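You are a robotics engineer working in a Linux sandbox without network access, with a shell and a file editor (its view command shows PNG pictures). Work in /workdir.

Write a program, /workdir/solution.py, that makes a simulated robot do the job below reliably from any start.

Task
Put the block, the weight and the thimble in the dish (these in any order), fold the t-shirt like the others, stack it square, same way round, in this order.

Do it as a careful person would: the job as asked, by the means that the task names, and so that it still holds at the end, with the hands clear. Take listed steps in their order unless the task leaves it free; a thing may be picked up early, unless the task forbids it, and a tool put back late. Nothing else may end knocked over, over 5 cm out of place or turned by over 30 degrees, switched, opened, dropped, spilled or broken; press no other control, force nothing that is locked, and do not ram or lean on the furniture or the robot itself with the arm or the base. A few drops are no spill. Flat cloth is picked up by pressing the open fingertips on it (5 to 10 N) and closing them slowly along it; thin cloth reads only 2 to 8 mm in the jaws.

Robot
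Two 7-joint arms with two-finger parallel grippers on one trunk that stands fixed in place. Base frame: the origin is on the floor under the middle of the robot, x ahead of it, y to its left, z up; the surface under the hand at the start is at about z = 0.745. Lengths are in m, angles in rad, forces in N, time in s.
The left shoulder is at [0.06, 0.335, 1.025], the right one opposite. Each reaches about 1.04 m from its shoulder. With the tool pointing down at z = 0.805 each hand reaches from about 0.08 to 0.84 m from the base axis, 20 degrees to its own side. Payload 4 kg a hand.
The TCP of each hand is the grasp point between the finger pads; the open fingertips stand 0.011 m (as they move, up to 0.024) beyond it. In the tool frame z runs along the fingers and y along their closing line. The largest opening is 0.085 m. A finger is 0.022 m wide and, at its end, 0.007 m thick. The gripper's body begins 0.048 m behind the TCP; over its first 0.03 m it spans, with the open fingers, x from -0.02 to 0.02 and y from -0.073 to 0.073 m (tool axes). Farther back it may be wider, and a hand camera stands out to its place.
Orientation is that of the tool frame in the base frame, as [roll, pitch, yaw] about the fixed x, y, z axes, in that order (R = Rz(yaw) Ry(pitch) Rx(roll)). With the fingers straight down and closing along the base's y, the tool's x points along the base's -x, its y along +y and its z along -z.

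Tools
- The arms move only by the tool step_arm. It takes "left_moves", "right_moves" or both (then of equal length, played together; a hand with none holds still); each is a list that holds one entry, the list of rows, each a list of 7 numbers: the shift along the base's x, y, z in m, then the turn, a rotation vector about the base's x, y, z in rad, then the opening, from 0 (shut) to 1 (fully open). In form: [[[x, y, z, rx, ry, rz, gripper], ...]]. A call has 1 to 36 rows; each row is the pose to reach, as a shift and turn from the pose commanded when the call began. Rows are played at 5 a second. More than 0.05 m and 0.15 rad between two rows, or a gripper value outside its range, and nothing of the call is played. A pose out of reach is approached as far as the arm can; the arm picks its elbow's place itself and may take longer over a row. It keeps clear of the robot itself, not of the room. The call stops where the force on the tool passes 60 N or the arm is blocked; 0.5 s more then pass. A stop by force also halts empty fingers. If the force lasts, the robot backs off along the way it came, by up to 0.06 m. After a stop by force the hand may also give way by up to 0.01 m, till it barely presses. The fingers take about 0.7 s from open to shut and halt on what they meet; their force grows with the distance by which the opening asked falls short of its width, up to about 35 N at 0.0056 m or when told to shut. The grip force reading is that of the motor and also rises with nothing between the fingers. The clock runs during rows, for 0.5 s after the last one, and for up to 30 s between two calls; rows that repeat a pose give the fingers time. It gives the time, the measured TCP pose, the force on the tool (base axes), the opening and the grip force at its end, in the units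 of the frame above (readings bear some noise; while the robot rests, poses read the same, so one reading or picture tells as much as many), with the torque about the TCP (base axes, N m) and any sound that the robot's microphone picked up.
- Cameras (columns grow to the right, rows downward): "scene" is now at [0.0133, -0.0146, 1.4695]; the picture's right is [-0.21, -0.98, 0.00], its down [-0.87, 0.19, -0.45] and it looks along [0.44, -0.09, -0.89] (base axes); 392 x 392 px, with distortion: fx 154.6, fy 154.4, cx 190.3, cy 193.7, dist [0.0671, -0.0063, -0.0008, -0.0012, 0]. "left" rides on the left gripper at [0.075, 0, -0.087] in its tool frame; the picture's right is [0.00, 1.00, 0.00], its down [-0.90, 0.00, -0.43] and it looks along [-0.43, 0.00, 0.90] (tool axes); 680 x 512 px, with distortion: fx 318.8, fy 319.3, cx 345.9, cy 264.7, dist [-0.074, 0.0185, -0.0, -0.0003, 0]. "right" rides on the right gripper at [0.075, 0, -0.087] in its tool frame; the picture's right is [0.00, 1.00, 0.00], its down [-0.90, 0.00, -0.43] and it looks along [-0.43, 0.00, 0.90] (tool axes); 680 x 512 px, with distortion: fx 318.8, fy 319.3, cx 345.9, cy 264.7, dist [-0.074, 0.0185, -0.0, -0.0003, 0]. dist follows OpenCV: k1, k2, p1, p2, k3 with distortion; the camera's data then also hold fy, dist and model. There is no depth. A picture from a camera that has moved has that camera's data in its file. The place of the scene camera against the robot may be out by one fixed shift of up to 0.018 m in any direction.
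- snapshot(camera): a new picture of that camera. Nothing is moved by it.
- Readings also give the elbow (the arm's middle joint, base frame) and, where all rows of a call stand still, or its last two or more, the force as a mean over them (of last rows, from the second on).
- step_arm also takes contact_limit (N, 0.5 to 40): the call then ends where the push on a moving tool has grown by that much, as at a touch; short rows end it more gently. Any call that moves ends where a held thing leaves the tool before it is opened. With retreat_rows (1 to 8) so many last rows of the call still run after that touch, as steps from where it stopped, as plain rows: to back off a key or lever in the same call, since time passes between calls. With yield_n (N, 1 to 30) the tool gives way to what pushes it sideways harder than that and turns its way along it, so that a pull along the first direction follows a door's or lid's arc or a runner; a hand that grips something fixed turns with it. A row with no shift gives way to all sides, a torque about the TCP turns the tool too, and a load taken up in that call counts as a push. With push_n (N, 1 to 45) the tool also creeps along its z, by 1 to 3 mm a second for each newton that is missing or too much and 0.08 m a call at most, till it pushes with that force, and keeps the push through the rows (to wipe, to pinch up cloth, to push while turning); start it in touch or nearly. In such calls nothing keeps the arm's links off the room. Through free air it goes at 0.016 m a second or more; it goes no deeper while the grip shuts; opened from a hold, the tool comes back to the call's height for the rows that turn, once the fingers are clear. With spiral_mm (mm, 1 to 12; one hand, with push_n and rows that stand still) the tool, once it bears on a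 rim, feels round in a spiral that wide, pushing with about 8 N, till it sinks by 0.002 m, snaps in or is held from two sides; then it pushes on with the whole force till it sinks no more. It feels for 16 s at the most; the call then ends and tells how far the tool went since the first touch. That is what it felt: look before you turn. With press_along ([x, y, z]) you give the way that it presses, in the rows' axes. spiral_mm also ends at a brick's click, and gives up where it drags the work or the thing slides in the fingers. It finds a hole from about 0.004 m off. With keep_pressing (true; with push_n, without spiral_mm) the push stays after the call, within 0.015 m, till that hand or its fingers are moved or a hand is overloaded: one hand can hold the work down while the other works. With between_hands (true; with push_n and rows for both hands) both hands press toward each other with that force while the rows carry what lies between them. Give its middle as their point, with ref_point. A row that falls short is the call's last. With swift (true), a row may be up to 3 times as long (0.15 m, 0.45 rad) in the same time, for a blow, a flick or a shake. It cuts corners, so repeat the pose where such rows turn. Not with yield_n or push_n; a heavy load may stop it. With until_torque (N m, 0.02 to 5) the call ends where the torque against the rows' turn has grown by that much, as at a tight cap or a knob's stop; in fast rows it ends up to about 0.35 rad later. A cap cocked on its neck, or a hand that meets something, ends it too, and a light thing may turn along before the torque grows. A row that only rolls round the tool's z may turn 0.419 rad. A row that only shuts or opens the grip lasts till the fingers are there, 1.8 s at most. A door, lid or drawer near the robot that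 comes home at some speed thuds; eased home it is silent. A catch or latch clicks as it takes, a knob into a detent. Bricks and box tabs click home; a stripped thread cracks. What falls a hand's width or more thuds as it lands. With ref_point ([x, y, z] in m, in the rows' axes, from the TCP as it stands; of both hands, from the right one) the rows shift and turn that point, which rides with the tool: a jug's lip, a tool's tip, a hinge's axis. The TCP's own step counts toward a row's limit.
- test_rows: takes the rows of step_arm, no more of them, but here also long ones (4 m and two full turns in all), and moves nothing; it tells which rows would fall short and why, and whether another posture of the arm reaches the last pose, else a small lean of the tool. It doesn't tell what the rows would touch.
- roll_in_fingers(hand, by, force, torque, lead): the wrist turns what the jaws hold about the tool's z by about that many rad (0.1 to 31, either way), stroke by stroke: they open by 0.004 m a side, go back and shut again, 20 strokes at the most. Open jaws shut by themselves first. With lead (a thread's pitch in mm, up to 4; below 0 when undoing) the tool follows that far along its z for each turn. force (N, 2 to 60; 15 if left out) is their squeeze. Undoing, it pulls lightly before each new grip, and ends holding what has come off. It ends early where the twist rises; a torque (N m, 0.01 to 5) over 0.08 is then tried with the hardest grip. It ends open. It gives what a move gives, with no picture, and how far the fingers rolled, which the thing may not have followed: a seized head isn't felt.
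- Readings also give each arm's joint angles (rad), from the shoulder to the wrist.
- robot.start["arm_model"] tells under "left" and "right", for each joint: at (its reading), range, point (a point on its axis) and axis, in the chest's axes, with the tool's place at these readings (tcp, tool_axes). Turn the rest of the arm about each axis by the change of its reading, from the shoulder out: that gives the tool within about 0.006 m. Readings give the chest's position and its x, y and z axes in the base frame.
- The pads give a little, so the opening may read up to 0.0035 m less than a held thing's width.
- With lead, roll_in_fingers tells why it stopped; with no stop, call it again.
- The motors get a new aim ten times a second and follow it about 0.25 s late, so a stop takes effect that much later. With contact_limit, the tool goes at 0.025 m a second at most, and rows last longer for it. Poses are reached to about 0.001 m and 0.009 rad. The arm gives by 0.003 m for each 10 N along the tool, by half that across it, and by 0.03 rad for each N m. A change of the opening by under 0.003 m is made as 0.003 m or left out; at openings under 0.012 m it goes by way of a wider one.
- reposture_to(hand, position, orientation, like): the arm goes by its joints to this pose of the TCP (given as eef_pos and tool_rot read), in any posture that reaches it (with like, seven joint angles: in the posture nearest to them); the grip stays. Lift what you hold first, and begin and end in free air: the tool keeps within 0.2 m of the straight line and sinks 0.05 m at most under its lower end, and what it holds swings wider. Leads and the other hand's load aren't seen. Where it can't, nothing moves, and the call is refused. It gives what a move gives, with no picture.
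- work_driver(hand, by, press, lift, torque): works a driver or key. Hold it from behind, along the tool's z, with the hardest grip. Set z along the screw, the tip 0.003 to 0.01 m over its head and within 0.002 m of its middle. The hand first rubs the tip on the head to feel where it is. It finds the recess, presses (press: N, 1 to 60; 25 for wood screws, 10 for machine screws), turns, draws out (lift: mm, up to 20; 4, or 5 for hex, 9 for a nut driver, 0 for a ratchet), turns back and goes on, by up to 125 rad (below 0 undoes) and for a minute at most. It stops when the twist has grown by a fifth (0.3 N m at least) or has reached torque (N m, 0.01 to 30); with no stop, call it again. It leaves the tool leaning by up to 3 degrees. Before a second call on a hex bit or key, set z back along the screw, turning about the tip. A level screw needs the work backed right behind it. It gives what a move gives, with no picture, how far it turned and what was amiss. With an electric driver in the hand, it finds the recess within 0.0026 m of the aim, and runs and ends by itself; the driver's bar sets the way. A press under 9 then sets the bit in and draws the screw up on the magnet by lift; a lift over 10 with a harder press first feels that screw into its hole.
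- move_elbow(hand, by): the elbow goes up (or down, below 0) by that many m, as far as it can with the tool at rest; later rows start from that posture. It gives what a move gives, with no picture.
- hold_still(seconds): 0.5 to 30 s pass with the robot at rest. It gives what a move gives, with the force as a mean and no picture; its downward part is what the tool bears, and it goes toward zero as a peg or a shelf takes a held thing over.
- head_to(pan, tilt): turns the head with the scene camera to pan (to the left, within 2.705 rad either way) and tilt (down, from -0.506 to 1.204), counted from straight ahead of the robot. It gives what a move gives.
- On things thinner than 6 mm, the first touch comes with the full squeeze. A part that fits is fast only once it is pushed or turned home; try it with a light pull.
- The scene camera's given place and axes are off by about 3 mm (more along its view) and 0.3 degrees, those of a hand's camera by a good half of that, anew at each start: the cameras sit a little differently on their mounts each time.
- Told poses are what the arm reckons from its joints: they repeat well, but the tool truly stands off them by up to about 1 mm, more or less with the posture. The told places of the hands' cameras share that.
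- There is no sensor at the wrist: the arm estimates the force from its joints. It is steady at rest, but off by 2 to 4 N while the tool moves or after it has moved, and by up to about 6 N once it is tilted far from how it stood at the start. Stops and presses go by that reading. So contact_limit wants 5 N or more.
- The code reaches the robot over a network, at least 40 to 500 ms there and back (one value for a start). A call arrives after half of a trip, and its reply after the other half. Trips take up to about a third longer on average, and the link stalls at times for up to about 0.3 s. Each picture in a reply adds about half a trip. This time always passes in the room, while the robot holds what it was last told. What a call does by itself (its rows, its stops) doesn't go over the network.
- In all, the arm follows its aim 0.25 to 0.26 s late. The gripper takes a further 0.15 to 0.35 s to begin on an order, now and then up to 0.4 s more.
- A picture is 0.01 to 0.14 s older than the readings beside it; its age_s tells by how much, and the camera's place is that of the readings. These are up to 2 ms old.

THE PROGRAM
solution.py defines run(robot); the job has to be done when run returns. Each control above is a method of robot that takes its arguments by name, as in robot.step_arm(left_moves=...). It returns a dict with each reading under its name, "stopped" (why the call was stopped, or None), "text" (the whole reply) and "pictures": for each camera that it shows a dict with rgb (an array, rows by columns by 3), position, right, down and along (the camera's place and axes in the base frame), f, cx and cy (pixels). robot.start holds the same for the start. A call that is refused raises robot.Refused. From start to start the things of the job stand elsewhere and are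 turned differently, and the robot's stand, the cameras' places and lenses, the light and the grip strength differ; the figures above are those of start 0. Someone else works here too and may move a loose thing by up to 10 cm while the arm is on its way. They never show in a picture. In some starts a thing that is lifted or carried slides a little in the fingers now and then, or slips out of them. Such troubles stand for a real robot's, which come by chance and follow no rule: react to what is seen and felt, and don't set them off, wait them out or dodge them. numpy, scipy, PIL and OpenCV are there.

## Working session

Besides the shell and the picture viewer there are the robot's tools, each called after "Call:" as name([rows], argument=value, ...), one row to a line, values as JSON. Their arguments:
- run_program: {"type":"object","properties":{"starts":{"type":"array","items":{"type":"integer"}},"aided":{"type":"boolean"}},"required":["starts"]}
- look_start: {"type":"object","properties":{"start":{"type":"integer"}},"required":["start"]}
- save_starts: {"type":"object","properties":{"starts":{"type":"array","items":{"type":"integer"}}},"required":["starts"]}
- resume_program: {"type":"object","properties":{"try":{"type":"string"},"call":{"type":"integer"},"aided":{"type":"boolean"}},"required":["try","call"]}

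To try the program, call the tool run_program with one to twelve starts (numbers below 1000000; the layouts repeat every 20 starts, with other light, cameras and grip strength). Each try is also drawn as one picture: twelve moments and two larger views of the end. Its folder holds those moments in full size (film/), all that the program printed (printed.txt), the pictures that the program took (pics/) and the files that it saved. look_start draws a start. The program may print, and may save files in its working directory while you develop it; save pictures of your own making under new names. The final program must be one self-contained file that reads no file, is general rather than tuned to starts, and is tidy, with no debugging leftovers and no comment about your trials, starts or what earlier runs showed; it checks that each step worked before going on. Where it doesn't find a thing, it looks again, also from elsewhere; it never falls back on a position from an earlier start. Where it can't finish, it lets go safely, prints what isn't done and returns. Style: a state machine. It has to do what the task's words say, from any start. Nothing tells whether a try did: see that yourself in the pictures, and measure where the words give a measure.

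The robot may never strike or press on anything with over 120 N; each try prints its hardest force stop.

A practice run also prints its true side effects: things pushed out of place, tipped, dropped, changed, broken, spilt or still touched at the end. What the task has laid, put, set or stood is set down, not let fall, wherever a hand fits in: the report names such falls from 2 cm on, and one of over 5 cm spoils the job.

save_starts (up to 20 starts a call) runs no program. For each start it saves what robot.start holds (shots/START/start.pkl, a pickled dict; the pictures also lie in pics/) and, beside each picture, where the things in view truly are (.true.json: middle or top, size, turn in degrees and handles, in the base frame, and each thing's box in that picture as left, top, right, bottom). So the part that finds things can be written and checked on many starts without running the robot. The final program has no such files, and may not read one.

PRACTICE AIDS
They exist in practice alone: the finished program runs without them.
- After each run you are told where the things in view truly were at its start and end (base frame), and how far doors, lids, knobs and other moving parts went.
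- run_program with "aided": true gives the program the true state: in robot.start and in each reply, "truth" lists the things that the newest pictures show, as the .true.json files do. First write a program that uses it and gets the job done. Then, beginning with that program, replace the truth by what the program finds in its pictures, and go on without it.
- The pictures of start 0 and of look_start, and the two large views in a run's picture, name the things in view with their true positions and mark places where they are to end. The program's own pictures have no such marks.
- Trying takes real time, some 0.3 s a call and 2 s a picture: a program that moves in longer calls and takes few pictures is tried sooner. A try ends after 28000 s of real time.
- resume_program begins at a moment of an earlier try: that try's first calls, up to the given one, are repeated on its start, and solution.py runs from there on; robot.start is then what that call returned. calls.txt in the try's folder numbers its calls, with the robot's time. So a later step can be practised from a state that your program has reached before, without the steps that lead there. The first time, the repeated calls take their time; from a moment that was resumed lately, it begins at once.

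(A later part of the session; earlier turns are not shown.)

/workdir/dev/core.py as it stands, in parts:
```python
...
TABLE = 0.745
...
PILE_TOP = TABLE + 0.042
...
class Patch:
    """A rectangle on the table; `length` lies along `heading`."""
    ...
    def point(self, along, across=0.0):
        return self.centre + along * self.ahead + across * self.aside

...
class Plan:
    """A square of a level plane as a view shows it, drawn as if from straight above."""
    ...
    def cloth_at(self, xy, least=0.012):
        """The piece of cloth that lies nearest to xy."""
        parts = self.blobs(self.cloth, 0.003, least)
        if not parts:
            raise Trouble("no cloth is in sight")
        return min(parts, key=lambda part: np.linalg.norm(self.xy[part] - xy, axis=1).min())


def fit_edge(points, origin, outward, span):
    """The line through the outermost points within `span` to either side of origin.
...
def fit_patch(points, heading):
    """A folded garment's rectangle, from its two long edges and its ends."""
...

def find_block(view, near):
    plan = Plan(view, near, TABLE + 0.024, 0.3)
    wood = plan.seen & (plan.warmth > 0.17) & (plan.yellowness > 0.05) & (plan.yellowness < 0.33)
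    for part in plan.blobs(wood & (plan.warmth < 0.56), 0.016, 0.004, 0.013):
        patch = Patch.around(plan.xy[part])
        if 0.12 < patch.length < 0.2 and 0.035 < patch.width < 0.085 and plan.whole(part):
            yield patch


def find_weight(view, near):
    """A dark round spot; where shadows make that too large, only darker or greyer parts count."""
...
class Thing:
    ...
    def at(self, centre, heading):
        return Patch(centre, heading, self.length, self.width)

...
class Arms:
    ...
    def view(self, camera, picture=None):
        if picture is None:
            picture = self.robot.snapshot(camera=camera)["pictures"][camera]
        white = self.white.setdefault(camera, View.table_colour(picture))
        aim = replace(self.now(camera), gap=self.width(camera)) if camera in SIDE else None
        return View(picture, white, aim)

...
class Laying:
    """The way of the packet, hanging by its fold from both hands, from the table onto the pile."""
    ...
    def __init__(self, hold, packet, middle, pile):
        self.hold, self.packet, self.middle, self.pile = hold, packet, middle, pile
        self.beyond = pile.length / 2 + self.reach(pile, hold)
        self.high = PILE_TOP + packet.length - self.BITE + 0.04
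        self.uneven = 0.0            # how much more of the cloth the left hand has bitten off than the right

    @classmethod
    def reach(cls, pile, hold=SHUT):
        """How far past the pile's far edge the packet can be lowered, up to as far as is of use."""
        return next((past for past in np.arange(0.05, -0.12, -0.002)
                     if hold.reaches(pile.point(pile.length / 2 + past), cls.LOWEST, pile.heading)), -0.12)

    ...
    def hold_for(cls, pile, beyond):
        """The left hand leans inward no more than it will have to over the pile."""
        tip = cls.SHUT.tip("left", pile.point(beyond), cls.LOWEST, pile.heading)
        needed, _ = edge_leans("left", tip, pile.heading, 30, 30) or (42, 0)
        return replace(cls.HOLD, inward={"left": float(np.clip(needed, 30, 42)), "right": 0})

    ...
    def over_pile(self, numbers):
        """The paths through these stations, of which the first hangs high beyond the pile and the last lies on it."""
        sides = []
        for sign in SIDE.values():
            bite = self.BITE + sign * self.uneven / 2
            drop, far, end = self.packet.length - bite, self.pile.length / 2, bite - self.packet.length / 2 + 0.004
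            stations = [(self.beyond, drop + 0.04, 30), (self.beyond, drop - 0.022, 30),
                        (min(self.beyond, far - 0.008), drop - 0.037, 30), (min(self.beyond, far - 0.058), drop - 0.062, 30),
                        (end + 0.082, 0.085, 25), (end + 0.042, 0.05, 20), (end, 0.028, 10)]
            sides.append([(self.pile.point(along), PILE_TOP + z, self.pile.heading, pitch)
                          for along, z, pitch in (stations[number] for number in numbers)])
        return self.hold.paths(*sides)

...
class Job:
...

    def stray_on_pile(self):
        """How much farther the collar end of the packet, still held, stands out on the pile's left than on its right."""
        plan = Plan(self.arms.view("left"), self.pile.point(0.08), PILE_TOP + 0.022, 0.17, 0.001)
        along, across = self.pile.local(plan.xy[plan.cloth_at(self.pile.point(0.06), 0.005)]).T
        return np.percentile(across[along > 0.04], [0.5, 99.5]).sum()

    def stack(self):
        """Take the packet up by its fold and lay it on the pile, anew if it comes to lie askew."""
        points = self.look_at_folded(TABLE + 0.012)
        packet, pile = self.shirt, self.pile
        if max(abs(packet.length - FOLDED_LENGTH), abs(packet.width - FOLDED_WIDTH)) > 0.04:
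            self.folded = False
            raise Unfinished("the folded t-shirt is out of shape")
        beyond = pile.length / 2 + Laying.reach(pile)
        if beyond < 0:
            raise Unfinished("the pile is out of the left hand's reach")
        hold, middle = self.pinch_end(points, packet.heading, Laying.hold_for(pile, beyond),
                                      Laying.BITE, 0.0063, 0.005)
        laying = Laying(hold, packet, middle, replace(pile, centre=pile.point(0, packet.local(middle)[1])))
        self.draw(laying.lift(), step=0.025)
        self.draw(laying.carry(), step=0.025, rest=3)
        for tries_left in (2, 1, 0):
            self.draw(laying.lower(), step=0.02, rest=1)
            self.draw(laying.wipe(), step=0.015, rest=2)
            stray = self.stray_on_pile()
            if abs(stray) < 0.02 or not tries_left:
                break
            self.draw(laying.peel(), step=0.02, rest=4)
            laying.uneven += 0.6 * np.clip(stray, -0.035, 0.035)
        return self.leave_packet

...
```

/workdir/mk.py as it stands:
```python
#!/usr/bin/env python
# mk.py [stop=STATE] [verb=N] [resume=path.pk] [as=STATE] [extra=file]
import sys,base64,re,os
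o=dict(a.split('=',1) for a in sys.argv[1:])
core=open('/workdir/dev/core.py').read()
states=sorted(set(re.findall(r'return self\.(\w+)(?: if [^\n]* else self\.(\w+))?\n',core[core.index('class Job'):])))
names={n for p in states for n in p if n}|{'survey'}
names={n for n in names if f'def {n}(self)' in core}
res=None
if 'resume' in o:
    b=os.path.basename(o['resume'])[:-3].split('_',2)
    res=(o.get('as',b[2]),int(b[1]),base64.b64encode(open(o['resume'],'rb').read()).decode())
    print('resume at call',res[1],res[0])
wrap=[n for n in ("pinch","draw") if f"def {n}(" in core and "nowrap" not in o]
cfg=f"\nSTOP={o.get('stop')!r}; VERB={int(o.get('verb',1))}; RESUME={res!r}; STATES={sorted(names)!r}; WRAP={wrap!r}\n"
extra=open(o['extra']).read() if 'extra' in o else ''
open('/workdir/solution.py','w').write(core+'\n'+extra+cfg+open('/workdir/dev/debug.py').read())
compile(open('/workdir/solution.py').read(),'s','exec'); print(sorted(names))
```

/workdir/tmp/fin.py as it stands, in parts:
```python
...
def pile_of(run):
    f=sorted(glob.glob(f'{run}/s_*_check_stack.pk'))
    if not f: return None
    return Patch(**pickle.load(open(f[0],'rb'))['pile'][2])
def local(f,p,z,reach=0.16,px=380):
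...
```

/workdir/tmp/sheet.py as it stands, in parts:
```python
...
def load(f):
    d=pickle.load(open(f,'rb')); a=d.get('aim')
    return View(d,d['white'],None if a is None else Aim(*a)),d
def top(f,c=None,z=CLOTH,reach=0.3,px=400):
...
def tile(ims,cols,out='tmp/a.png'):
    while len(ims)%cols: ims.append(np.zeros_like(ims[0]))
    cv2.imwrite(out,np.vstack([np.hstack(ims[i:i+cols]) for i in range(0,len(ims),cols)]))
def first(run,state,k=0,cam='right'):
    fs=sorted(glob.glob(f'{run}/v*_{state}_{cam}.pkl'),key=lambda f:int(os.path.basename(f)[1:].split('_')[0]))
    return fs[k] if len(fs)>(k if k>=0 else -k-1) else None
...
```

View /workdir/tmp/a.png

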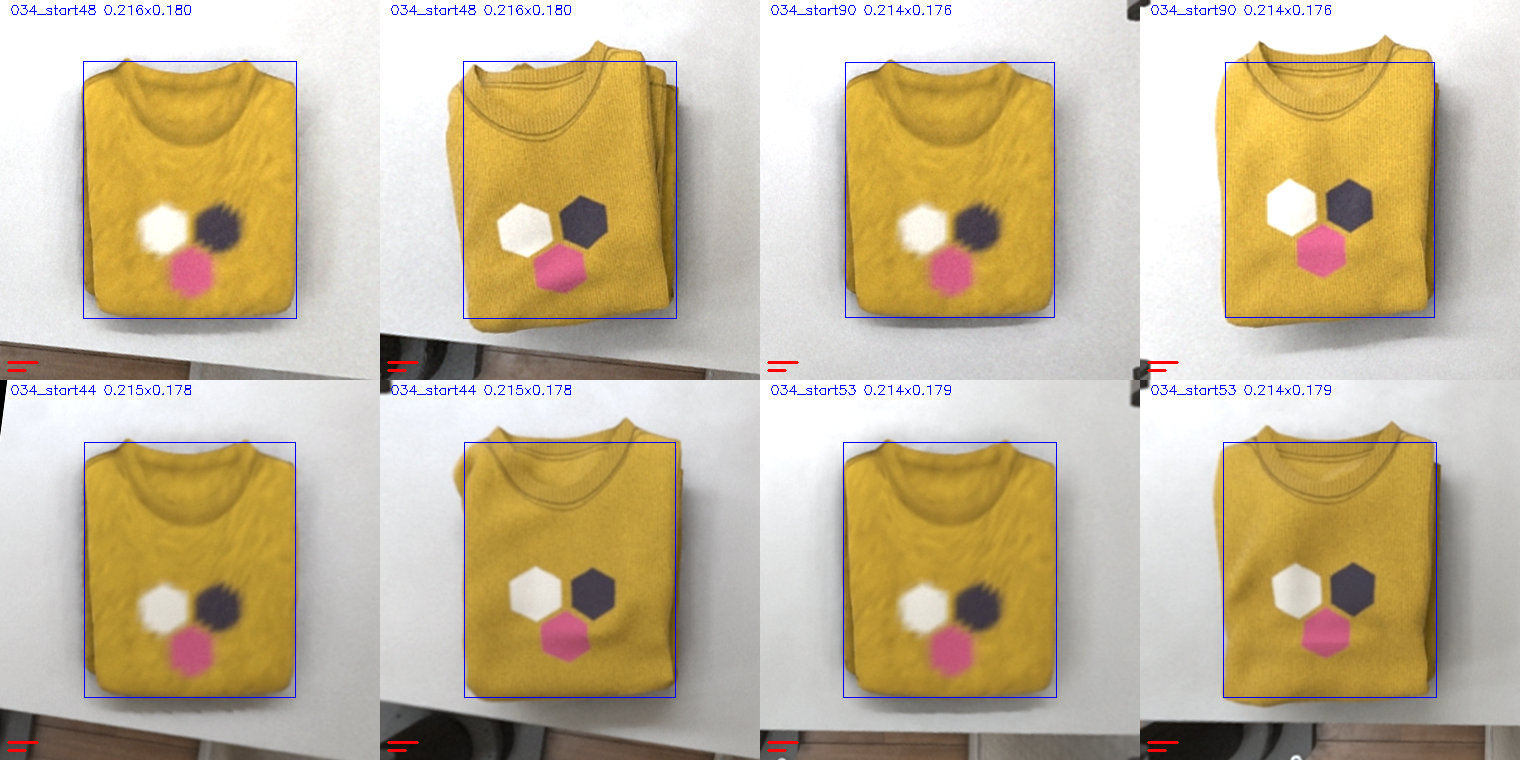

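```bash
cd /workdir; cat > tmp/bias.py <<'E'
import sys; sys.path.insert(0,'/workdir/tmp')
from fin import *
np.set_printoptions(precision=0,suppress=True,linewidth=200)
rows=[]
for run in sys.argv[1:]:
    f=sorted(glob.glob(f'{run}/s_*_stack.pk')); f=[x for x in f if 'check' not in x]
    if not f or not first(run,'stack',1,'left'): continue
    st=pickle.load(open(f[0],'rb')); p=Patch(**st['pile'][2])
    beyond=p.length/2+Laying.reach(p); h=Laying.hold_for(p,beyond)
    d=load(first(run,'stack',1,'left'))[1]; s=next((o for o in d['truth'] if o['name']=='yellow t-shirt'),None)
    neck=p.local(np.array(s['neck'][:2]))*1000
    d0=load(first(run,'stack',0,'right'))[1]; s0=next(o for o in d0['truth'] if o['name']=='yellow t-shirt')
    v,_=load(first(run,'stack',0,'right')); plan=Plan(v,st['shirt'][2]['centre'],TABLE+0.012,0.4); pts=plan.xy[plan.cloth_at(st['shirt'][2]['centre'])]
    pk=fit_patch(pts,0.0); mid,out=fit_edge(pts,pk.centre,pk.heading,0.4*pk.width)
    n0=pk.local(np.array(s0['neck'][:2]))*1000
    sh=np.linalg.norm(np.array(pickle.load(open(glob.glob(f'{run}/s_*_fold_right.pk')[0],'rb'))['shirt'][2]['centre'])-pickle.load(open(glob.glob(f'{run}/s_*_shift_shirt.pk')[0],'rb'))['shirt'][2]['centre'])
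    w=open(f'{run}/printed.txt').read().split('\nstack')[1].split('\n')[0].split(')')[1][:34]
    rows.append((neck[1],f"{run[5:]:12} pile {p.centre.round(2)*100} h{p.heading:5.1f} inw {h.inward['left']:.0f} reach {Laying.reach(p)*1000:3.0f} shift {sh*1000:3.0f} | packet h{pk.heading:4.1f} {pk.length*1000:.0f}x{pk.width*1000:.0f} foldslant {out-pk.heading:4.1f} neck0 {n0} | neck {neck} {w}"))
for _,r in sorted(rows): print(r)
E
python tmp/bias.py runs/033_* runs/034_*
```

```text
034_start61  pile [ 39. -60.] h 10.0 inw 42 reach  50 shift 166 | packet h 0.8 220x166 foldslant  1.5 neck0 [-100.   -3.] | neck [109. -10.]  p8.3,7.1 d7.7,6.8 stray -11 neck[
034_start52  pile [ 53. -44.] h  9.8 inw 32 reach  50 shift   0 | packet h 1.0 215x170 foldslant  3.0 neck0 [-97.  -5.] | neck [106.  -7.]  p7.2,7.2 d6.8,6.8 stray -16 neck[
033_start19  pile [ 53. -42.] h 18.3 inw 30 reach  50 shift  70 | packet h 0.1 217x175 foldslant  3.5 neck0 [-100.   -6.] | neck [115.  -6.]  p8.6,7.4 d8.2,6.6 slant 15.3 neck
033_start14  pile [ 58. -54.] h -1.8 inw 42 reach  38 shift  95 | packet h 1.1 219x171 foldslant  5.1 neck0 [-97.  -5.] | neck [110.  -5.]  p7.1,7.1 d6.7,6.7 slant 12.5 neck
033_start3   pile [ 43. -52.] h 26.3 inw 31 reach  50 shift 131 | packet h-1.2 218x166 foldslant  3.1 neck0 [-101.   -4.] | neck [110.  -1.]  p8.4,7.5 d8.1,6.7 slant 9.0 neck[
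034_start40  pile [ 42. -47.] h -7.8 inw 31 reach  50 shift  88 | packet h 0.0 216x171 foldslant  2.0 neck0 [-100.   -2.] | neck [115.  -1.]  p7.9,6.5 d7.6,6.5 stray -2 neck[1
034_start47  pile [ 50. -56.] h-10.0 inw 42 reach  48 shift 117 | packet h 0.2 221x175 foldslant  3.1 neck0 [-105.    4.] | neck [116.  -0.]  p8.0,7.1 d7.6,6.7 stray -4 neck[1
034_start55  pile [ 42. -51.] h  7.5 inw 31 reach  50 shift  84 | packet h 1.0 218x172 foldslant  2.6 neck0 [-102.    1.] | neck [115.   1.]  p7.6,7.6 d7.2,6.8 stray -6 neck[1
034_start53  pile [ 40. -44.] h  0.8 inw 30 reach  50 shift  76 | packet h-2.7 226x174 foldslant  3.8 neck0 [-100.   -5.] | neck [112.   1.]  p8.0,7.2 d7.2,6.8 stray 6 neck[11
033_start10  pile [ 59. -53.] h -0.6 inw 42 reach  44 shift  96 | packet h 1.2 220x171 foldslant  2.8 neck0 [-100.   -4.] | neck [115.   5.]  p7.3,7.3 d7.3,6.7 slant 13.1 neck
034_start90  pile [ 59. -53.] h -1.0 inw 42 reach  44 shift  97 | packet h 0.0 221x170 foldslant  2.5 neck0 [-99.  -6.] | neck [117.   6.]  p7.2,6.8 d7.2,6.8 stray -3 neck[1
034_start58  pile [ 50. -46.] h  9.3 inw 31 reach  50 shift   0 | packet h 0.0 225x177 foldslant  4.2 neck0 [-101.   -2.] | neck [113.   6.]  p7.3,6.6 d7.3,6.3 stray -4 neck[1
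033_start6   pile [ 34. -43.] h -0.8 inw 30 reach  50 shift 118 | packet h 2.0 216x173 foldslant  3.6 neck0 [-101.    3.] | neck [113.   6.]  p7.6,7.2 d7.2,7.2 slant 12.2 neck
033_start17  pile [ 35. -45.] h -2.5 inw 30 reach  50 shift 120 | packet h 4.0 222x176 foldslant  2.1 neck0 [-103.   13.] | neck [112.   7.]  p7.3,7.6 d7.3,7.6 slant 5.2 neck[
033_start5   pile [ 49. -45.] h 24.6 inw 30 reach  50 shift   0 | packet h 1.9 219x170 foldslant  2.0 neck0 [-101.    2.] | neck [113.   8.]  p7.5,7.5 d6.8,7.5 slant 20.5 neck
034_start44  pile [ 50. -41.] h  8.8 inw 30 reach  50 shift   0 | packet h 2.1 217x174 foldslant  2.9 neck0 [-101.    5.] | neck [115.   8.]  p8.8,7.6 d8.0,7.2 stray 2 neck[11
033_start16  pile [ 58. -51.] h -2.3 inw 41 reach  50 shift  46 | packet h-0.0 219x168 foldslant  2.7 neck0 [-99.  -5.] | neck [110.   9.]  p6.9,7.6 d6.9,7.1 slant 19.1 neck
033_start2   pile [ 36. -46.] h -2.2 inw 30 reach  50 shift 125 | packet h 0.0 219x173 foldslant  3.6 neck0 [-97.   2.] | neck [109.   9.]  p7.9,7.2 d7.2,6.8 slant 9.1 neck[
034_start49  pile [ 47. -44.] h -1.7 inw 30 reach  50 shift  71 | packet h 2.7 217x177 foldslant  2.7 neck0 [-102.    5.] | neck [111.  10.]  p7.5,6.8 d7.3,6.5 stray -7 neck[1
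034_start51  pile [ 46. -46.] h -2.1 inw 31 reach  50 shift  73 | packet h 2.8 218x171 foldslant  1.5 neck0 [-101.    3.] | neck [110.  17.]  p7.6,7.6 d7.6,7.2 stray 10 neck[1
034_start48  pile [ 46. -60.] h  6.2 inw 42 reach  50 shift 113 | packet h-1.0 218x174 foldslant  2.6 neck0 [-100.    2.] | neck [103.  26.]  p8.8,8.0 d8.8,7.2 stray 1 neck[10
```

```bash
cd /workdir; cat > tmp/col.py <<'E'
import sys; sys.path.insert(0,'/workdir/tmp')
from fin import *
np.set_printoptions(precision=0,suppress=True,linewidth=200)
def collar_offset(plan, patch):
    along, across = patch.local(plan.xy[plan.cloth_at(patch.point(0.06), 0.005)]).T
    outline = np.zeros(301)
    np.maximum.at(outline, np.clip(np.round(across * 1000).astype(int) + 150, 0, 300), along)
    outline = cv2.blur(outline[None], (3, 1))[0]
    peaks = outline - cv2.morphologyEx(outline[None], cv2.MORPH_OPEN, np.ones((1, 25)))[0]
    sc, middle, h = max((min(peaks[middle - half], peaks[middle + half]), middle, half) for middle in range(110, 191) for half in range(44, 60))
    return (middle - 150) / 1000, sc, h, outline[middle-h]-outline[middle+h], (outline[middle-h]+outline[middle+h])/2
ims=[]
for run in sys.argv[1:]:
    f=sorted(glob.glob(f'{run}/s_*_check_stack.pk'))
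    if not f: continue
    p=pile_of(run)
    for k in (1,2,3):
        f=first(run,'stack',k,'left')
        if not f: continue
        v,d=load(f); s=next((o for o in d['truth'] if o['name']=='yellow t-shirt'),None)
        plan=Plan(v,p.point(0.08),PILE_TOP+0.02,0.17,0.001)
        c=collar_offset(plan,p); n=p.local(np.array(s['neck'][:2]))*1000
        print(run[5:],k,'seen %.0f score %.1f half %d slant %.0f far %.0f'%(c[0]*1000,c[1]*1000,c[2],c[3]*1000,c[4]*1000),'neck',n,'err %.0f'%(c[0]*1000-n[1]))
E
python tmp/col.py runs/033_* runs/034_*
```

```text
033_start10 1 seen 10 score 3.5 half 50 slant 14 far 102 neck [115.   5.] err 5
033_start10 2 seen -7 score 1.9 half 44 slant -1 far 102 neck [115.  -9.] err 2
033_start14 1 seen -1 score 6.2 half 51 slant 12 far 105 neck [110.  -5.] err 4
033_start14 2 seen -17 score 4.6 half 50 slant -11 far 97 neck [105. -26.] err 9
033_start14 3 seen -10 score 7.2 half 51 slant -7 far 102 neck [109. -16.] err 6
033_start16 1 seen 12 score 6.1 half 51 slant 20 far 108 neck [110.   9.] err 3
033_start16 2 seen -9 score 5.4 half 49 slant -3 far 109 neck [114. -16.] err 7
033_start17 1 seen 8 score 6.2 half 48 slant -1 far 95 neck [112.   7.] err 1
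033_start17 2 seen -2 score 6.4 half 48 slant -4 far 94 neck [113.  -6.] err 4
033_start19 1 seen -3 score 3.5 half 54 slant 11 far 113 neck [115.  -6.] err 3
033_start19 2 seen -25 score 3.5 half 54 slant -9 far 112 neck [114. -27.] err 2
033_start19 3 seen -14 score 2.4 half 55 slant -0 far 112 neck [116. -19.] err 5
033_start2 1 seen 13 score 4.7 half 51 slant 2 far 105 neck [109.   9.] err 4
033_start2 2 seen -2 score 6.6 half 50 slant -7 far 106 neck [109.  -5.] err 3
033_start3 1 seen 2 score 4.7 half 50 slant 5 far 108 neck [110.  -1.] err 3
033_start3 2 seen -9 score 4.2 half 46 slant -11 far 108 neck [110. -16.] err 7
033_start5 1 seen 12 score 2.1 half 56 slant 17 far 110 neck [113.   8.] err 4
033_start5 2 seen -10 score 5.1 half 49 slant -19 far 108 neck [113. -13.] err 3
033_start5 3 seen 4 score 6.8 half 49 slant -10 far 110 neck [114.   1.] err 3
033_start6 1 seen 6 score 5.7 half 52 slant 12 far 113 neck [113.   6.] err 0
033_start6 2 seen -11 score 6.6 half 51 slant -10 far 114 neck [114. -14.] err 3
034_start40 1 seen -1 score 5.3 half 51 slant -2 far 117 neck [115.  -1.] err -0
034_start44 1 seen 17 score 4.3 half 57 slant 8 far 108 neck [115.   8.] err 9
034_start47 1 seen 4 score 6.5 half 51 slant 7 far 108 neck [116.  -0.] err 4
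034_start48 1 seen 29 score 2.3 half 52 slant 24 far 102 neck [103.  26.] err 3
034_start49 1 seen 13 score 4.4 half 52 slant 13 far 104 neck [111.  10.] err 3
034_start51 1 seen 18 score 5.7 half 51 slant 21 far 104 neck [110.  17.] err 1
034_start52 1 seen -6 score 8.1 half 53 slant 2 far 112 neck [106.  -7.] err 1
034_start53 1 seen 7 score 5.3 half 50 slant 7 far 99 neck [112.   1.] err 6
034_start55 1 seen 0 score 4.4 half 45 slant 11 far 95 neck [115.   1.] err -1
034_start58 1 seen 9 score 4.9 half 47 slant 4 far 98 neck [113.   6.] err 3
034_start61 1 seen -5 score 3.9 half 54 slant 16 far 102 neck [109. -10.] err 5
034_start90 1 seen 14 score 3.8 half 52 slant 11 far 103 neck [117.   6.] err 8
```

```bash
cd /workdir; python - <<'E'
s=open('dev/core.py').read()
def rep(a,b):
    global s
    assert s.count(a)==1,(s.count(a),a)
    s=s.replace(a,b)
rep('''        self.uneven = 0.0            # how much more of the cloth the left hand has bitten off than the right
''','''        self.uneven = 0.005          # how much more of the cloth the leaning left hand bites off than the right
''')
rep("bite - self.packet.length / 2 + 0.004","bite - self.packet.length / 2 + 0.007")
rep('''def find_block(view, near):''','''def collar_offset(points, patch):
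    """How far the collar lies to the left of the patch's axis, from its two points at the far end."""
    along, across = patch.local(points).T
    outline = np.zeros((1, 301))
    np.maximum.at(outline[0], np.clip(np.round(across * 1000).astype(int) + 150, 0, 300), along)
    peaks = cv2.morphologyEx(cv2.blur(outline, (3, 1)), cv2.MORPH_TOPHAT, np.ones((1, 25)))[0]
    height, middle = max((min(peaks[middle - half], peaks[middle + half]), middle)
                         for middle in range(105, 196) for half in range(44, 60))
    return (middle - 150) / 1000 if height > 0.0015 else None


def find_block(view, near):''')
a=s.index('    def stray_on_pile(self):'); b=s.index('    def stack(self):')
s=s[:a]+'''    def stray_on_pile(self):
        """How far the collar of the packet, still held, lies to the left of the pile's middle."""
        plan = Plan(self.arms.view("left"), self.pile.point(0.08), PILE_TOP + 0.02, 0.17, 0.001)
        return collar_offset(plan.xy[plan.cloth_at(self.pile.point(0.06), 0.005)], self.pile) or 0.0

'''+s[b:]
rep("for tries_left in (2, 1, 0):","for tries_left in (1, 0):")
open('dev/core.py','w').write(s)
E
cat dev/x5.py; ./mk.py extra=dev/x5.py verb=0 stop=fold_left
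```

```text
import random
_carry=Job.carry; _slipped=set()
def _c(self,thing,hand,path,**how):
    if len(path)==2 and thing.name not in _slipped and random.random()<0.9:
        _slipped.add(thing.name)
        d=np.linalg.norm(path[1].tip-path[0].tip); back=random.choice({'block':[0.045,0.055,0.065,0.07,0.09],'weight':[0.02,0.025,0.03,0.03,0.035],'thimble':[0.035,0.04,0.045,0.05,0.055]}[thing.name])
        t=max(0,1-back/d)
        self.arms.move({hand:[path[0],path[0].toward(path[1],t)]},step=0.03); self.arms.set_gap({hand:min(OPEN,thing.width+0.02)},rest=2); self.arms.move({hand:[self.arms.now(hand).shifted(z=0.05)]}); self.arms.set_gap({hand:0.0})
        print(f'[drop {thing.name} {back}]',end=' ')
        path=[self.arms.now(hand)]
    return _carry(self,thing,hand,path,**how)
Job.carry=_c
['check_dish', 'check_stack', 'clear_thing', 'ease_pile', 'fold_half', 'fold_left', 'fold_right', 'leave_packet', 'seek_dish', 'shift_shirt', 'stack', 'survey', 'turn_packet']
```

Call:
run_program(starts=[0,1,2,3,4,5,6,7,8,9,10,11], aided=true)

```text
start 0: the program ran to its end; ended at 126 s after 85 calls; force stops 0; side effects: none; picture: runs/035_start0/film.png
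truly, at the start (base frame, m): block middle [0.377, -0.117, 0.766], turned -87.0 degrees; dish top [0.397, 0.173, 0.749], turned -90.0 degrees; weight middle [0.507, -0.207, 0.765], turned 90.0 degrees; thimble middle [0.487, -0.025, 0.761], turned 93.0 degrees; yellow t-shirt middle [0.518, -0.117, 0.747], its own corners (two of the hem, then the upper outer ends) [[0.287, -0.283, 0.747], [0.287, 0.05, 0.747], [0.633, 0.136, 0.748], [0.633, -0.369, 0.748]], the middle of its top edge [0.721, -0.117, 0.747], 100% lying open; dish middle [0.397, 0.173, 0.755], turned -90.0 degrees; folded yellow t-shirt middle [0.424, -0.479, 0.776], turned -98.0 degrees; folded yellow t-shirt middle [0.434, -0.482, 0.755], turned -100.0 degrees
truly, at the end (base frame, m): block middle [0.387, 0.197, 0.766], turned 180.0 degrees; dish top [0.397, 0.174, 0.749], turned -90.0 degrees; weight middle [0.359, 0.135, 0.767], turned 91.0 degrees; thimble middle [0.445, 0.144, 0.761], turned 99.0 degrees; yellow t-shirt middle [0.518, -0.117, 0.747], its own corners (two of the hem, then the upper outer ends) [[0.287, -0.283, 0.747], [0.287, 0.05, 0.749], [0.633, 0.136, 0.747], [0.633, -0.369, 0.747]], the middle of its top edge [0.721, -0.117, 0.747], 100% lying open; dish middle [0.397, 0.174, 0.755], turned -90.0 degrees; folded yellow t-shirt middle [0.424, -0.479, 0.776], turned -98.0 degrees; folded yellow t-shirt middle [0.434, -0.482, 0.755], turned -100.0 degrees
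[drop block 0.09] clear_thing: the block slipped out of the fingers
[drop weight 0.02] clear_thing: the weight slipped out of the fingers
[drop thimble 0.055] clear_thing: the thimble slipped out of the fingers
end c85 real=287

start 1: the program ran to its end; ended at 135 s after 86 calls; force stops 0; side effects: none; picture: runs/035_start1/film.png
truly, at the start (base frame, m): block middle [0.327, -0.217, 0.766], turned -87.0 degrees; dish top [0.347, 0.073, 0.749], turned -90.0 degrees; weight middle [0.457, -0.307, 0.765], turned 90.0 degrees; thimble middle [0.437, -0.127, 0.761], turned 90.0 degrees; yellow t-shirt middle [0.468, -0.217, 0.747], its own corners (two of the hem, then the upper outer ends) [[0.237, -0.384, 0.747], [0.237, -0.051, 0.747], [0.583, 0.035, 0.748], [0.583, -0.469, 0.748]], the middle of its top edge [0.671, -0.217, 0.747], 100% lying open; folded yellow t-shirt middle [0.392, -0.597, 0.776], turned -80.0 degrees; folded yellow t-shirt middle [0.403, -0.585, 0.755], turned -83.0 degrees; dish middle [0.347, 0.073, 0.755], turned -90.0 degrees
truly, at the end (base frame, m): block middle [0.343, 0.094, 0.766], turned 179.0 degrees; dish top [0.347, 0.073, 0.749], turned -90.0 degrees; weight middle [0.311, 0.041, 0.767], turned 92.0 degrees; thimble middle [0.397, 0.044, 0.761], turned 89.0 degrees; yellow t-shirt middle [0.468, -0.217, 0.747], its own corners (two of the hem, then the upper outer ends) [[0.237, -0.384, 0.747], [0.237, -0.051, 0.747], [0.583, 0.035, 0.748], [0.583, -0.469, 0.748]], the middle of its top edge [0.671, -0.217, 0.747], 100% lying open; dish middle [0.347, 0.073, 0.755], turned -90.0 degrees; folded yellow t-shirt middle [0.392, -0.597, 0.776], turned -80.0 degrees; folded yellow t-shirt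 middle [0.403, -0.585, 0.755], turned -83.0 degrees
[drop block 0.045] clear_thing: the block slipped out of the fingers
[drop weight 0.02] clear_thing: the weight slipped out of the fingers
[drop thimble 0.045] clear_thing: the thimble slipped out of the fingers
end c86 real=228

start 2: the program ran to its end; ended at 123 s after 83 calls; force stops 0; side effects: none; picture: runs/035_start2/film.png
truly, at the start (base frame, m): block middle [0.327, -0.067, 0.766], turned -87.0 degrees; dish top [0.347, 0.223, 0.749], turned -90.0 degrees; weight middle [0.457, -0.157, 0.765], turned 90.0 degrees; thimble middle [0.438, 0.024, 0.761], turned 101.0 degrees; yellow t-shirt middle [0.468, -0.067, 0.747], its own corners (two of the hem, then the upper outer ends) [[0.237, -0.233, 0.747], [0.236, 0.1, 0.747], [0.583, 0.186, 0.748], [0.583, -0.319, 0.748]], the middle of its top edge [0.671, -0.067, 0.747], 100% lying open; dish middle [0.347, 0.223, 0.755], turned -90.0 degrees; folded yellow t-shirt middle [0.361, -0.462, 0.776], turned -93.0 degrees; folded yellow t-shirt middle [0.371, -0.461, 0.755], turned -95.0 degrees
truly, at the end (base frame, m): block middle [0.334, 0.249, 0.766], turned -179.0 degrees; dish top [0.347, 0.226, 0.749], turned -90.0 degrees; weight middle [0.307, 0.191, 0.767], turned 91.0 degrees; thimble middle [0.397, 0.2, 0.761], turned 101.0 degrees; yellow t-shirt middle [0.468, -0.067, 0.747], its own corners (two of the hem, then the upper outer ends) [[0.237, -0.233, 0.747], [0.238, 0.1, 0.747], [0.583, 0.186, 0.747], [0.583, -0.319, 0.747]], the middle of its top edge [0.671, -0.067, 0.747], 100% lying open; dish middle [0.347, 0.226, 0.755], turned -90.0 degrees; folded yellow t-shirt middle [0.361, -0.462, 0.776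], turned -93.0 degrees; folded yellow t-shirt middle [0.371, -0.461, 0.755], turned -95.0 degrees
[drop block 0.09] clear_thing: the block slipped out of the fingers
[drop weight 0.03] clear_thing: the weight slipped out of the fingers
[drop thimble 0.045] clear_thing: the thimble slipped out of the fingers
end c83 real=276

start 3: the program ran to its end; ended at 111 s after 71 calls; force stops 0; side effects: none; picture: runs/035_start3/film.png
truly, at the start (base frame, m): block middle [0.327, -0.117, 0.766], turned -87.0 degrees; dish top [0.347, 0.173, 0.749], turned -90.0 degrees; weight middle [0.449, -0.206, 0.765], turned 87.0 degrees; thimble middle [0.437, -0.027, 0.761], turned 90.0 degrees; yellow t-shirt middle [0.468, -0.117, 0.747], its own corners (two of the hem, then the upper outer ends) [[0.237, -0.284, 0.747], [0.237, 0.049, 0.747], [0.583, 0.135, 0.748], [0.583, -0.369, 0.748]], the middle of its top edge [0.671, -0.117, 0.747], 100% lying open; dish middle [0.347, 0.173, 0.755], turned -90.0 degrees; folded yellow t-shirt middle [0.428, -0.522, 0.776], turned -64.0 degrees; folded yellow t-shirt middle [0.434, -0.517, 0.755], turned -66.0 degrees
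truly, at the end (base frame, m): block middle [0.343, 0.192, 0.766], turned 179.0 degrees; dish top [0.347, 0.173, 0.749], turned -90.0 degrees; weight middle [0.31, 0.135, 0.774], turned 77.0 degrees; thimble middle [0.397, 0.139, 0.761], turned 91.0 degrees; yellow t-shirt middle [0.468, -0.117, 0.747], its own corners (two of the hem, then the upper outer ends) [[0.237, -0.284, 0.747], [0.237, 0.049, 0.747], [0.583, 0.135, 0.748], [0.583, -0.369, 0.748]], the middle of its top edge [0.671, -0.117, 0.747], 100% lying open; dish middle [0.347, 0.173, 0.755], turned -90.0 degrees; folded yellow t-shirt middle [0.428, -0.522, 0.776], turned -64.0 degrees; folded yellow t-shirt middle [0.434, -0.517, 0.755], turned -66.0 degrees
[drop block 0.045] clear_thing: the block slipped out of the fingers
[drop weight 0.025] clear_thing: the weight slipped out of the fingers
end c71 real=195

start 4: the program ran to its end; ended at 160 s after 87 calls; force stops 0; side effects: none; picture: runs/035_start4/film.png
truly, at the start (base frame, m): block middle [0.477, -0.067, 0.766], turned -87.0 degrees; dish top [0.497, 0.223, 0.749], turned -90.0 degrees; weight middle [0.602, -0.155, 0.765], turned 89.0 degrees; thimble middle [0.586, 0.024, 0.761], turned 91.0 degrees; yellow t-shirt middle [0.618, -0.067, 0.747], its own corners (two of the hem, then the upper outer ends) [[0.387, -0.234, 0.747], [0.387, 0.099, 0.747], [0.733, 0.185, 0.748], [0.733, -0.319, 0.748]], the middle of its top edge [0.821, -0.067, 0.747], 100% lying open; folded yellow t-shirt middle [0.504, -0.412, 0.776], turned -81.0 degrees; folded yellow t-shirt middle [0.516, -0.401, 0.755], turned -84.0 degrees; dish middle [0.497, 0.223, 0.755], turned -90.0 degrees
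truly, at the end (base frame, m): block middle [0.502, 0.244, 0.766], turned 180.0 degrees; dish top [0.497, 0.222, 0.749], turned -90.0 degrees; weight middle [0.459, 0.188, 0.767], turned 91.0 degrees; thimble middle [0.55, 0.202, 0.758], turned -104.0 degrees; yellow t-shirt middle [0.618, -0.067, 0.747], its own corners (two of the hem, then the upper outer ends) [[0.387, -0.234, 0.747], [0.387, 0.099, 0.747], [0.733, 0.186, 0.748], [0.733, -0.32, 0.748]], the middle of its top edge [0.821, -0.067, 0.747], 100% lying open; dish middle [0.497, 0.222, 0.755], turned -90.0 degrees; folded yellow t-shirt middle [0.504, -0.412, 0.776], turned -81.0 degrees; folded yellow t-shirt middle [0.516, -0.401, 0.755], turned -84.0 degrees
[drop block 0.055] clear_thing: the block slipped out of the fingers
[drop weight 0.03] clear_thing: the weight slipped out of the fingers
[drop thimble 0.045] clear_thing: the thimble slipped out of the fingers
end c87 real=258

start 5: the program ran to its end; ended at 137 s after 83 calls; force stops 0; side effects: none; picture: runs/035_start5/film.png
truly, at the start (base frame, m): block middle [0.427, -0.067, 0.766], turned -87.0 degrees; dish top [0.447, 0.223, 0.749], turned -90.0 degrees; weight middle [0.557, -0.157, 0.765], turned 90.0 degrees; thimble middle [0.537, 0.023, 0.761], turned 90.0 degrees; yellow t-shirt middle [0.568, -0.067, 0.747], its own corners (two of the hem, then the upper outer ends) [[0.337, -0.233, 0.747], [0.336, 0.1, 0.747], [0.683, 0.186, 0.748], [0.683, -0.319, 0.748]], the middle of its top edge [0.771, -0.067, 0.747], 100% lying open; dish middle [0.447, 0.223, 0.755], turned -90.0 degrees; folded yellow t-shirt middle [0.489, -0.449, 0.776], turned -65.0 degrees; folded yellow t-shirt middle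 [0.496, -0.443, 0.755], turned -68.0 degrees
truly, at the end (base frame, m): block middle [0.454, 0.244, 0.766], turned 0.0 degrees; dish top [0.447, 0.223, 0.749], turned -90.0 degrees; weight middle [0.409, 0.188, 0.767], turned 94.0 degrees; thimble middle [0.493, 0.195, 0.761], turned 90.0 degrees; yellow t-shirt middle [0.568, -0.067, 0.747], its own corners (two of the hem, then the upper outer ends) [[0.337, -0.233, 0.747], [0.336, 0.1, 0.747], [0.683, 0.186, 0.748], [0.683, -0.319, 0.748]], the middle of its top edge [0.771, -0.067, 0.747], 100% lying open; dish middle [0.447, 0.223, 0.755], turned -90.0 degrees; folded yellow t-shirt middle [0.489, -0.449, 0.776], turned -65.0 degrees; folded yellow t-shirt middle [0.496, -0.443, 0.755], turned -68.0 degrees
[drop block 0.055] clear_thing: the block slipped out of the fingers
[drop weight 0.03] clear_thing: the weight slipped out of the fingers
[drop thimble 0.05] clear_thing: the thimble slipped out of the fingers
end c83 real=228

start 6: the program ran to its end; ended at 117 s after 71 calls; force stops 0; side effects: none; picture: runs/035_start6/film.png
truly, at the start (base frame, m): block middle [0.332, -0.068, 0.766], turned -91.0 degrees; dish top [0.347, 0.223, 0.749], turned -90.0 degrees; weight middle [0.457, -0.157, 0.765], turned 90.0 degrees; thimble middle [0.437, 0.023, 0.761], turned 90.0 degrees; yellow t-shirt middle [0.468, -0.067, 0.747], its own corners (two of the hem, then the upper outer ends) [[0.237, -0.233, 0.747], [0.236, 0.1, 0.747], [0.583, 0.186, 0.748], [0.583, -0.319, 0.748]], the middle of its top edge [0.671, -0.067, 0.747], 100% lying open; dish middle [0.347, 0.223, 0.755], turned -90.0 degrees; folded yellow t-shirt middle [0.34, -0.43, 0.776], turned -91.0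 degrees; folded yellow t-shirt middle [0.35, -0.428, 0.755], turned -94.0 degrees
truly, at the end (base frame, m): block middle [0.341, 0.241, 0.766], turned 180.0 degrees; dish top [0.347, 0.223, 0.749], turned -90.0 degrees; weight middle [0.313, 0.193, 0.767], turned 90.0 degrees; thimble middle [0.419, 0.191, 0.758], turned 91.0 degrees; yellow t-shirt middle [0.468, -0.067, 0.747], its own corners (two of the hem, then the upper outer ends) [[0.237, -0.233, 0.747], [0.236, 0.1, 0.747], [0.583, 0.186, 0.748], [0.583, -0.319, 0.748]], the middle of its top edge [0.671, -0.067, 0.747], 100% lying open; dish middle [0.347, 0.223, 0.755], turned -90.0 degrees; folded yellow t-shirt middle [0.34, -0.43, 0.776], turned -91.0 degrees; folded yellow t-shirt middle [0.35, -0.428, 0.755], turned -94.0 degrees
[drop block 0.065] clear_thing: the block slipped out of the fingers
[drop thimble 0.055] clear_thing: the thimble slipped out of the fingers
clear_thing: the thimble slipped out of the fingers
end c71 real=198

start 7: the program ran to its end; ended at 143 s after 90 calls; force stops 0; side effects: none; picture: runs/035_start7/film.png
truly, at the start (base frame, m): block middle [0.377, -0.167, 0.766], turned -87.0 degrees; dish top [0.397, 0.123, 0.749], turned -90.0 degrees; weight middle [0.51, -0.258, 0.765], turned 89.0 degrees; thimble middle [0.487, -0.077, 0.761], turned 90.0 degrees; yellow t-shirt middle [0.518, -0.167, 0.747], its own corners (two of the hem, then the upper outer ends) [[0.287, -0.333, 0.747], [0.287, 0.0, 0.747], [0.633, 0.086, 0.748], [0.633, -0.419, 0.748]], the middle of its top edge [0.721, -0.167, 0.747], 100% lying open; dish middle [0.397, 0.123, 0.755], turned -90.0 degrees; folded yellow t-shirt middle [0.502, -0.568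, 0.776], turned -102.0 degrees; folded yellow t-shirt middle [0.511, -0.569, 0.755], turned -105.0 degrees
truly, at the end (base frame, m): block middle [0.391, 0.143, 0.766], turned -180.0 degrees; dish top [0.397, 0.123, 0.749], turned -90.0 degrees; weight middle [0.359, 0.09, 0.767], turned 88.0 degrees; thimble middle [0.445, 0.095, 0.758], turned -160.0 degrees; yellow t-shirt middle [0.518, -0.167, 0.747], its own corners (two of the hem, then the upper outer ends) [[0.287, -0.333, 0.747], [0.287, 0.0, 0.747], [0.633, 0.086, 0.747], [0.633, -0.419, 0.748]], the middle of its top edge [0.721, -0.167, 0.747], 100% lying open; dish middle [0.397, 0.123, 0.755], turned -90.0 degrees; folded yellow t-shirt middle [0.502, -0.568, 0.776], turned -102.0 degrees; folded yellow t-shirt middle [0.511, -0.569, 0.755], turned -105.0 degrees
[drop block 0.055] clear_thing: the block slipped out of the fingers
[drop weight 0.02] clear_thing: the weight slipped out of the fingers
[drop thimble 0.04] clear_thing: the thimble slipped out of the fingers
end c90 real=281

start 8: the program ran to its end; ended at 129 s after 74 calls; force stops 0; side effects: none; picture: runs/035_start8/film.png
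truly, at the start (base frame, m): block middle [0.427, -0.217, 0.766], turned -87.0 degrees; dish top [0.447, 0.073, 0.749], turned -90.0 degrees; weight middle [0.55, -0.308, 0.765], turned 91.0 degrees; thimble middle [0.537, -0.127, 0.761], turned 90.0 degrees; yellow t-shirt middle [0.568, -0.217, 0.747], its own corners (two of the hem, then the upper outer ends) [[0.337, -0.383, 0.747], [0.337, -0.05, 0.747], [0.683, 0.036, 0.748], [0.683, -0.469, 0.748]], the middle of its top edge [0.771, -0.217, 0.747], 100% lying open; dish middle [0.447, 0.073, 0.755], turned -90.0 degrees; folded yellow t-shirt middle [0.458, -0.605, 0.776], turned -84.0 degrees; folded yellow t-shirt middle [0.47, -0.596, 0.755], turned -86.0 degrees
truly, at the end (base frame, m): block middle [0.434, 0.101, 0.766], turned -180.0 degrees; dish top [0.446, 0.079, 0.749], turned -89.0 degrees; weight middle [0.407, 0.055, 0.767], turned 92.0 degrees; thimble middle [0.498, 0.048, 0.761], turned 90.0 degrees; yellow t-shirt middle [0.568, -0.217, 0.747], its own corners (two of the hem, then the upper outer ends) [[0.337, -0.383, 0.747], [0.338, -0.05, 0.747], [0.683, 0.036, 0.747], [0.683, -0.469, 0.747]], the middle of its top edge [0.771, -0.217, 0.747], 100% lying open; dish middle [0.446, 0.079, 0.755], turned -89.0 degrees; folded yellow t-shirt middle [0.458, -0.605, 0.776], turned -84.0 degrees; folded yellow t-shirt middle [0.47, -0.596, 0.755], turned -86.0 degrees
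[drop block 0.09] clear_thing: the block slipped out of the fingers
[drop thimble 0.05] clear_thing: the thimble slipped out of the fingers
end c74 real=252

start 9: the program ran to its end; ended at 99 s after 62 calls; force stops 0; side effects: none; picture: runs/035_start9/film.png
truly, at the start (base frame, m): block middle [0.377, -0.067, 0.766], turned -87.0 degrees; dish top [0.397, 0.223, 0.749], turned -90.0 degrees; weight middle [0.507, -0.157, 0.765], turned 90.0 degrees; thimble middle [0.487, 0.023, 0.761], turned 90.0 degrees; yellow t-shirt middle [0.518, -0.067, 0.747], its own corners (two of the hem, then the upper outer ends) [[0.287, -0.233, 0.747], [0.286, 0.1, 0.747], [0.633, 0.186, 0.748], [0.633, -0.319, 0.748]], the middle of its top edge [0.721, -0.067, 0.747], 100% lying open; dish middle [0.397, 0.223, 0.755], turned -90.0 degrees; folded yellow t-shirt middle [0.47, -0.442, 0.776], turned -92.0 degrees; folded yellow t-shirt middle [0.48, -0.441, 0.755], turned -94.0 degrees
truly, at the end (base frame, m): block middle [0.405, 0.248, 0.766], turned -1.0 degrees; dish top [0.397, 0.223, 0.749], turned -90.0 degrees; weight middle [0.368, 0.206, 0.766], turned -66.0 degrees; thimble middle [0.446, 0.182, 0.761], turned 98.0 degrees; yellow t-shirt middle [0.518, -0.067, 0.747], its own corners (two of the hem, then the upper outer ends) [[0.287, -0.233, 0.747], [0.286, 0.1, 0.747], [0.633, 0.186, 0.748], [0.633, -0.319, 0.748]], the middle of its top edge [0.721, -0.067, 0.747], 100% lying open; dish middle [0.397, 0.223, 0.755], turned -90.0 degrees; folded yellow t-shirt middle [0.47, -0.442, 0.776], turned -92.0 degrees; folded yellow t-shirt middle [0.48, -0.441, 0.755], turned -94.0 degrees
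[drop weight 0.035] clear_thing: the weight slipped out of the fingers
[drop thimble 0.04] clear_thing: the thimble slipped out of the fingers
end c62 real=178

start 10: the program ran to its end; ended at 121 s after 74 calls; force stops 0; side effects: none; picture: runs/035_start10/film.png
truly, at the start (base frame, m): block middle [0.477, -0.167, 0.766], turned -87.0 degrees; dish top [0.497, 0.123, 0.749], turned -90.0 degrees; weight middle [0.607, -0.257, 0.765], turned 90.0 degrees; thimble middle [0.587, -0.077, 0.761], turned 90.0 degrees; yellow t-shirt middle [0.618, -0.167, 0.747], its own corners (two of the hem, then the upper outer ends) [[0.387, -0.333, 0.747], [0.387, 0.0, 0.747], [0.733, 0.086, 0.748], [0.733, -0.419, 0.748]], the middle of its top edge [0.821, -0.167, 0.747], 100% lying open; dish middle [0.497, 0.123, 0.755], turned -90.0 degrees; folded yellow t-shirt middle [0.595, -0.56, 0.776], turned -108.0 degrees; folded yellow t-shirt middle [0.604, -0.558, 0.755], turned -111.0 degrees
truly, at the end (base frame, m): block middle [0.491, 0.143, 0.766], turned 180.0 degrees; dish top [0.497, 0.123, 0.749], turned -90.0 degrees; weight middle [0.461, 0.094, 0.767], turned 121.0 degrees; thimble middle [0.54, 0.086, 0.758], turned -5.0 degrees; yellow t-shirt middle [0.618, -0.167, 0.747], its own corners (two of the hem, then the upper outer ends) [[0.387, -0.333, 0.747], [0.387, 0.0, 0.747], [0.733, 0.086, 0.748], [0.733, -0.419, 0.748]], the middle of its top edge [0.821, -0.167, 0.747], 100% lying open; dish middle [0.497, 0.123, 0.755], turned -90.0 degrees; folded yellow t-shirt middle [0.595, -0.56, 0.776], turned -108.0 degrees; folded yellow t-shirt middle [0.604, -0.558, 0.755], turned -111.0 degrees
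[drop weight 0.03] clear_thing: the weight slipped out of the fingers
[drop thimble 0.045] clear_thing: the thimble slipped out of the fingers
end c74 real=219

start 11: the program ran to its end; ended at 129 s after 85 calls; force stops 0; side effects: none; picture: runs/035_start11/film.png
truly, at the start (base frame, m): block middle [0.377, -0.067, 0.766], turned -87.0 degrees; dish top [0.397, 0.223, 0.749], turned -90.0 degrees; weight middle [0.507, -0.157, 0.765], turned 90.0 degrees; thimble middle [0.487, 0.023, 0.761], turned 90.0 degrees; yellow t-shirt middle [0.518, -0.067, 0.747], its own corners (two of the hem, then the upper outer ends) [[0.287, -0.233, 0.747], [0.286, 0.1, 0.747], [0.633, 0.186, 0.748], [0.633, -0.319, 0.748]], the middle of its top edge [0.721, -0.067, 0.747], 100% lying open; dish middle [0.397, 0.223, 0.755], turned -90.0 degrees; folded yellow t-shirt middle [0.466, -0.462, 0.776], turned -92.0 degrees; folded yellow t-shirt middle [0.476, -0.461, 0.755], turned -94.0 degrees
truly, at the end (base frame, m): block middle [0.385, 0.249, 0.766], turned -177.0 degrees; dish top [0.397, 0.225, 0.749], turned -90.0 degrees; weight middle [0.36, 0.191, 0.767], turned 80.0 degrees; thimble middle [0.446, 0.194, 0.761], turned 89.0 degrees; yellow t-shirt middle [0.518, -0.067, 0.747], its own corners (two of the hem, then the upper outer ends) [[0.287, -0.233, 0.747], [0.287, 0.099, 0.748], [0.633, 0.186, 0.747], [0.633, -0.319, 0.747]], the middle of its top edge [0.721, -0.067, 0.747], 100% lying open; dish middle [0.397, 0.225, 0.755], turned -90.0 degrees; folded yellow t-shirt middle [0.466, -0.462, 0.776], turned -92.0 degrees; folded yellow t-shirt middle [0.476, -0.461, 0.755], turned -94.0 degrees
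[drop block 0.09] clear_thing: the block slipped out of the fingers
[drop weight 0.035] clear_thing: the weight slipped out of the fingers
[drop thimble 0.055] clear_thing: the thimble slipped out of the fingers
end c85 real=256
```

```bash
cd /workdir; ls runs/035_start3/*.pkl; cat > tmp/w.py <<'E'
import sys; sys.path.insert(0,'/workdir/tmp')
from sheet import *
run=sys.argv[1]; ims=[]
for f in sorted(glob.glob(run+'/v*.pkl'))[int(sys.argv[2]):]:
    v,d=load(f); w=next((o for o in d['truth'] if o['name']=='weight'),None)
    if not w: continue
    c=np.array(w['centre'][:2]); found=[(p.centre-c)*1000 for p in find_weight(v,c)]
    dish=next((o for o in d['truth'] if o['name']=='dish'),{})
    print(os.path.basename(f),np.round(w['centre'],3),np.round(found),dish.get('size'))
    ims.append(top(f,c,TABLE+0.009,0.1,300))
tile(ims,5)
E
python tmp/w.py runs/035_start3 9
```

```text
runs/035_start3/v00_survey_scene.pkl
runs/035_start3/v01_survey_left.pkl
runs/035_start3/v02_survey_right.pkl
runs/035_start3/v03_survey_right.pkl
runs/035_start3/v04_seek_dish_left.pkl
runs/035_start3/v05_clear_thing_left.pkl
runs/035_start3/v06_clear_thing_left.pkl
runs/035_start3/v07_clear_thing_left.pkl
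runs/035_start3/v08_clear_thing_left.pkl
runs/035_start3/v09_clear_thing_left.pkl
runs/035_start3/v10_clear_thing_left.pkl
runs/035_start3/v11_clear_thing_left.pkl
runs/035_start3/v12_clear_thing_left.pkl
runs/035_start3/v13_clear_thing_left.pkl
runs/035_start3/v14_clear_thing_left.pkl
runs/035_start3/v15_clear_thing_left.pkl
runs/035_start3/v16_clear_thing_left.pkl
runs/035_start3/v17_check_dish_left.pkl
v09_clear_thing_left.pkl [ 0.449 -0.206  0.765] [[2. 3.]] [0.12, 0.2]
v10_clear_thing_left.pkl [ 0.449 -0.206  0.765] [[2. 3.]] [0.12, 0.2]
v11_clear_thing_left.pkl [0.318 0.13  0.775] [[ 2. -1.]] [0.12, 0.2]
v12_clear_thing_left.pkl [0.318 0.13  0.775] [[ 2. 10.]] [0.12, 0.2]
v13_clear_thing_left.pkl [0.309 0.136 0.805] [] [0.12, 0.2]
v14_clear_thing_left.pkl [0.31  0.135 0.774] [] [0.12, 0.2]
v15_clear_thing_left.pkl [0.31  0.135 0.774] [] [0.12, 0.2]
v16_clear_thing_left.pkl [0.31  0.135 0.774] [[-6.  2.]] [0.12, 0.2]
v17_check_dish_left.pkl [0.31  0.135 0.774] [[ 0. -1.]] [0.12, 0.2]
```

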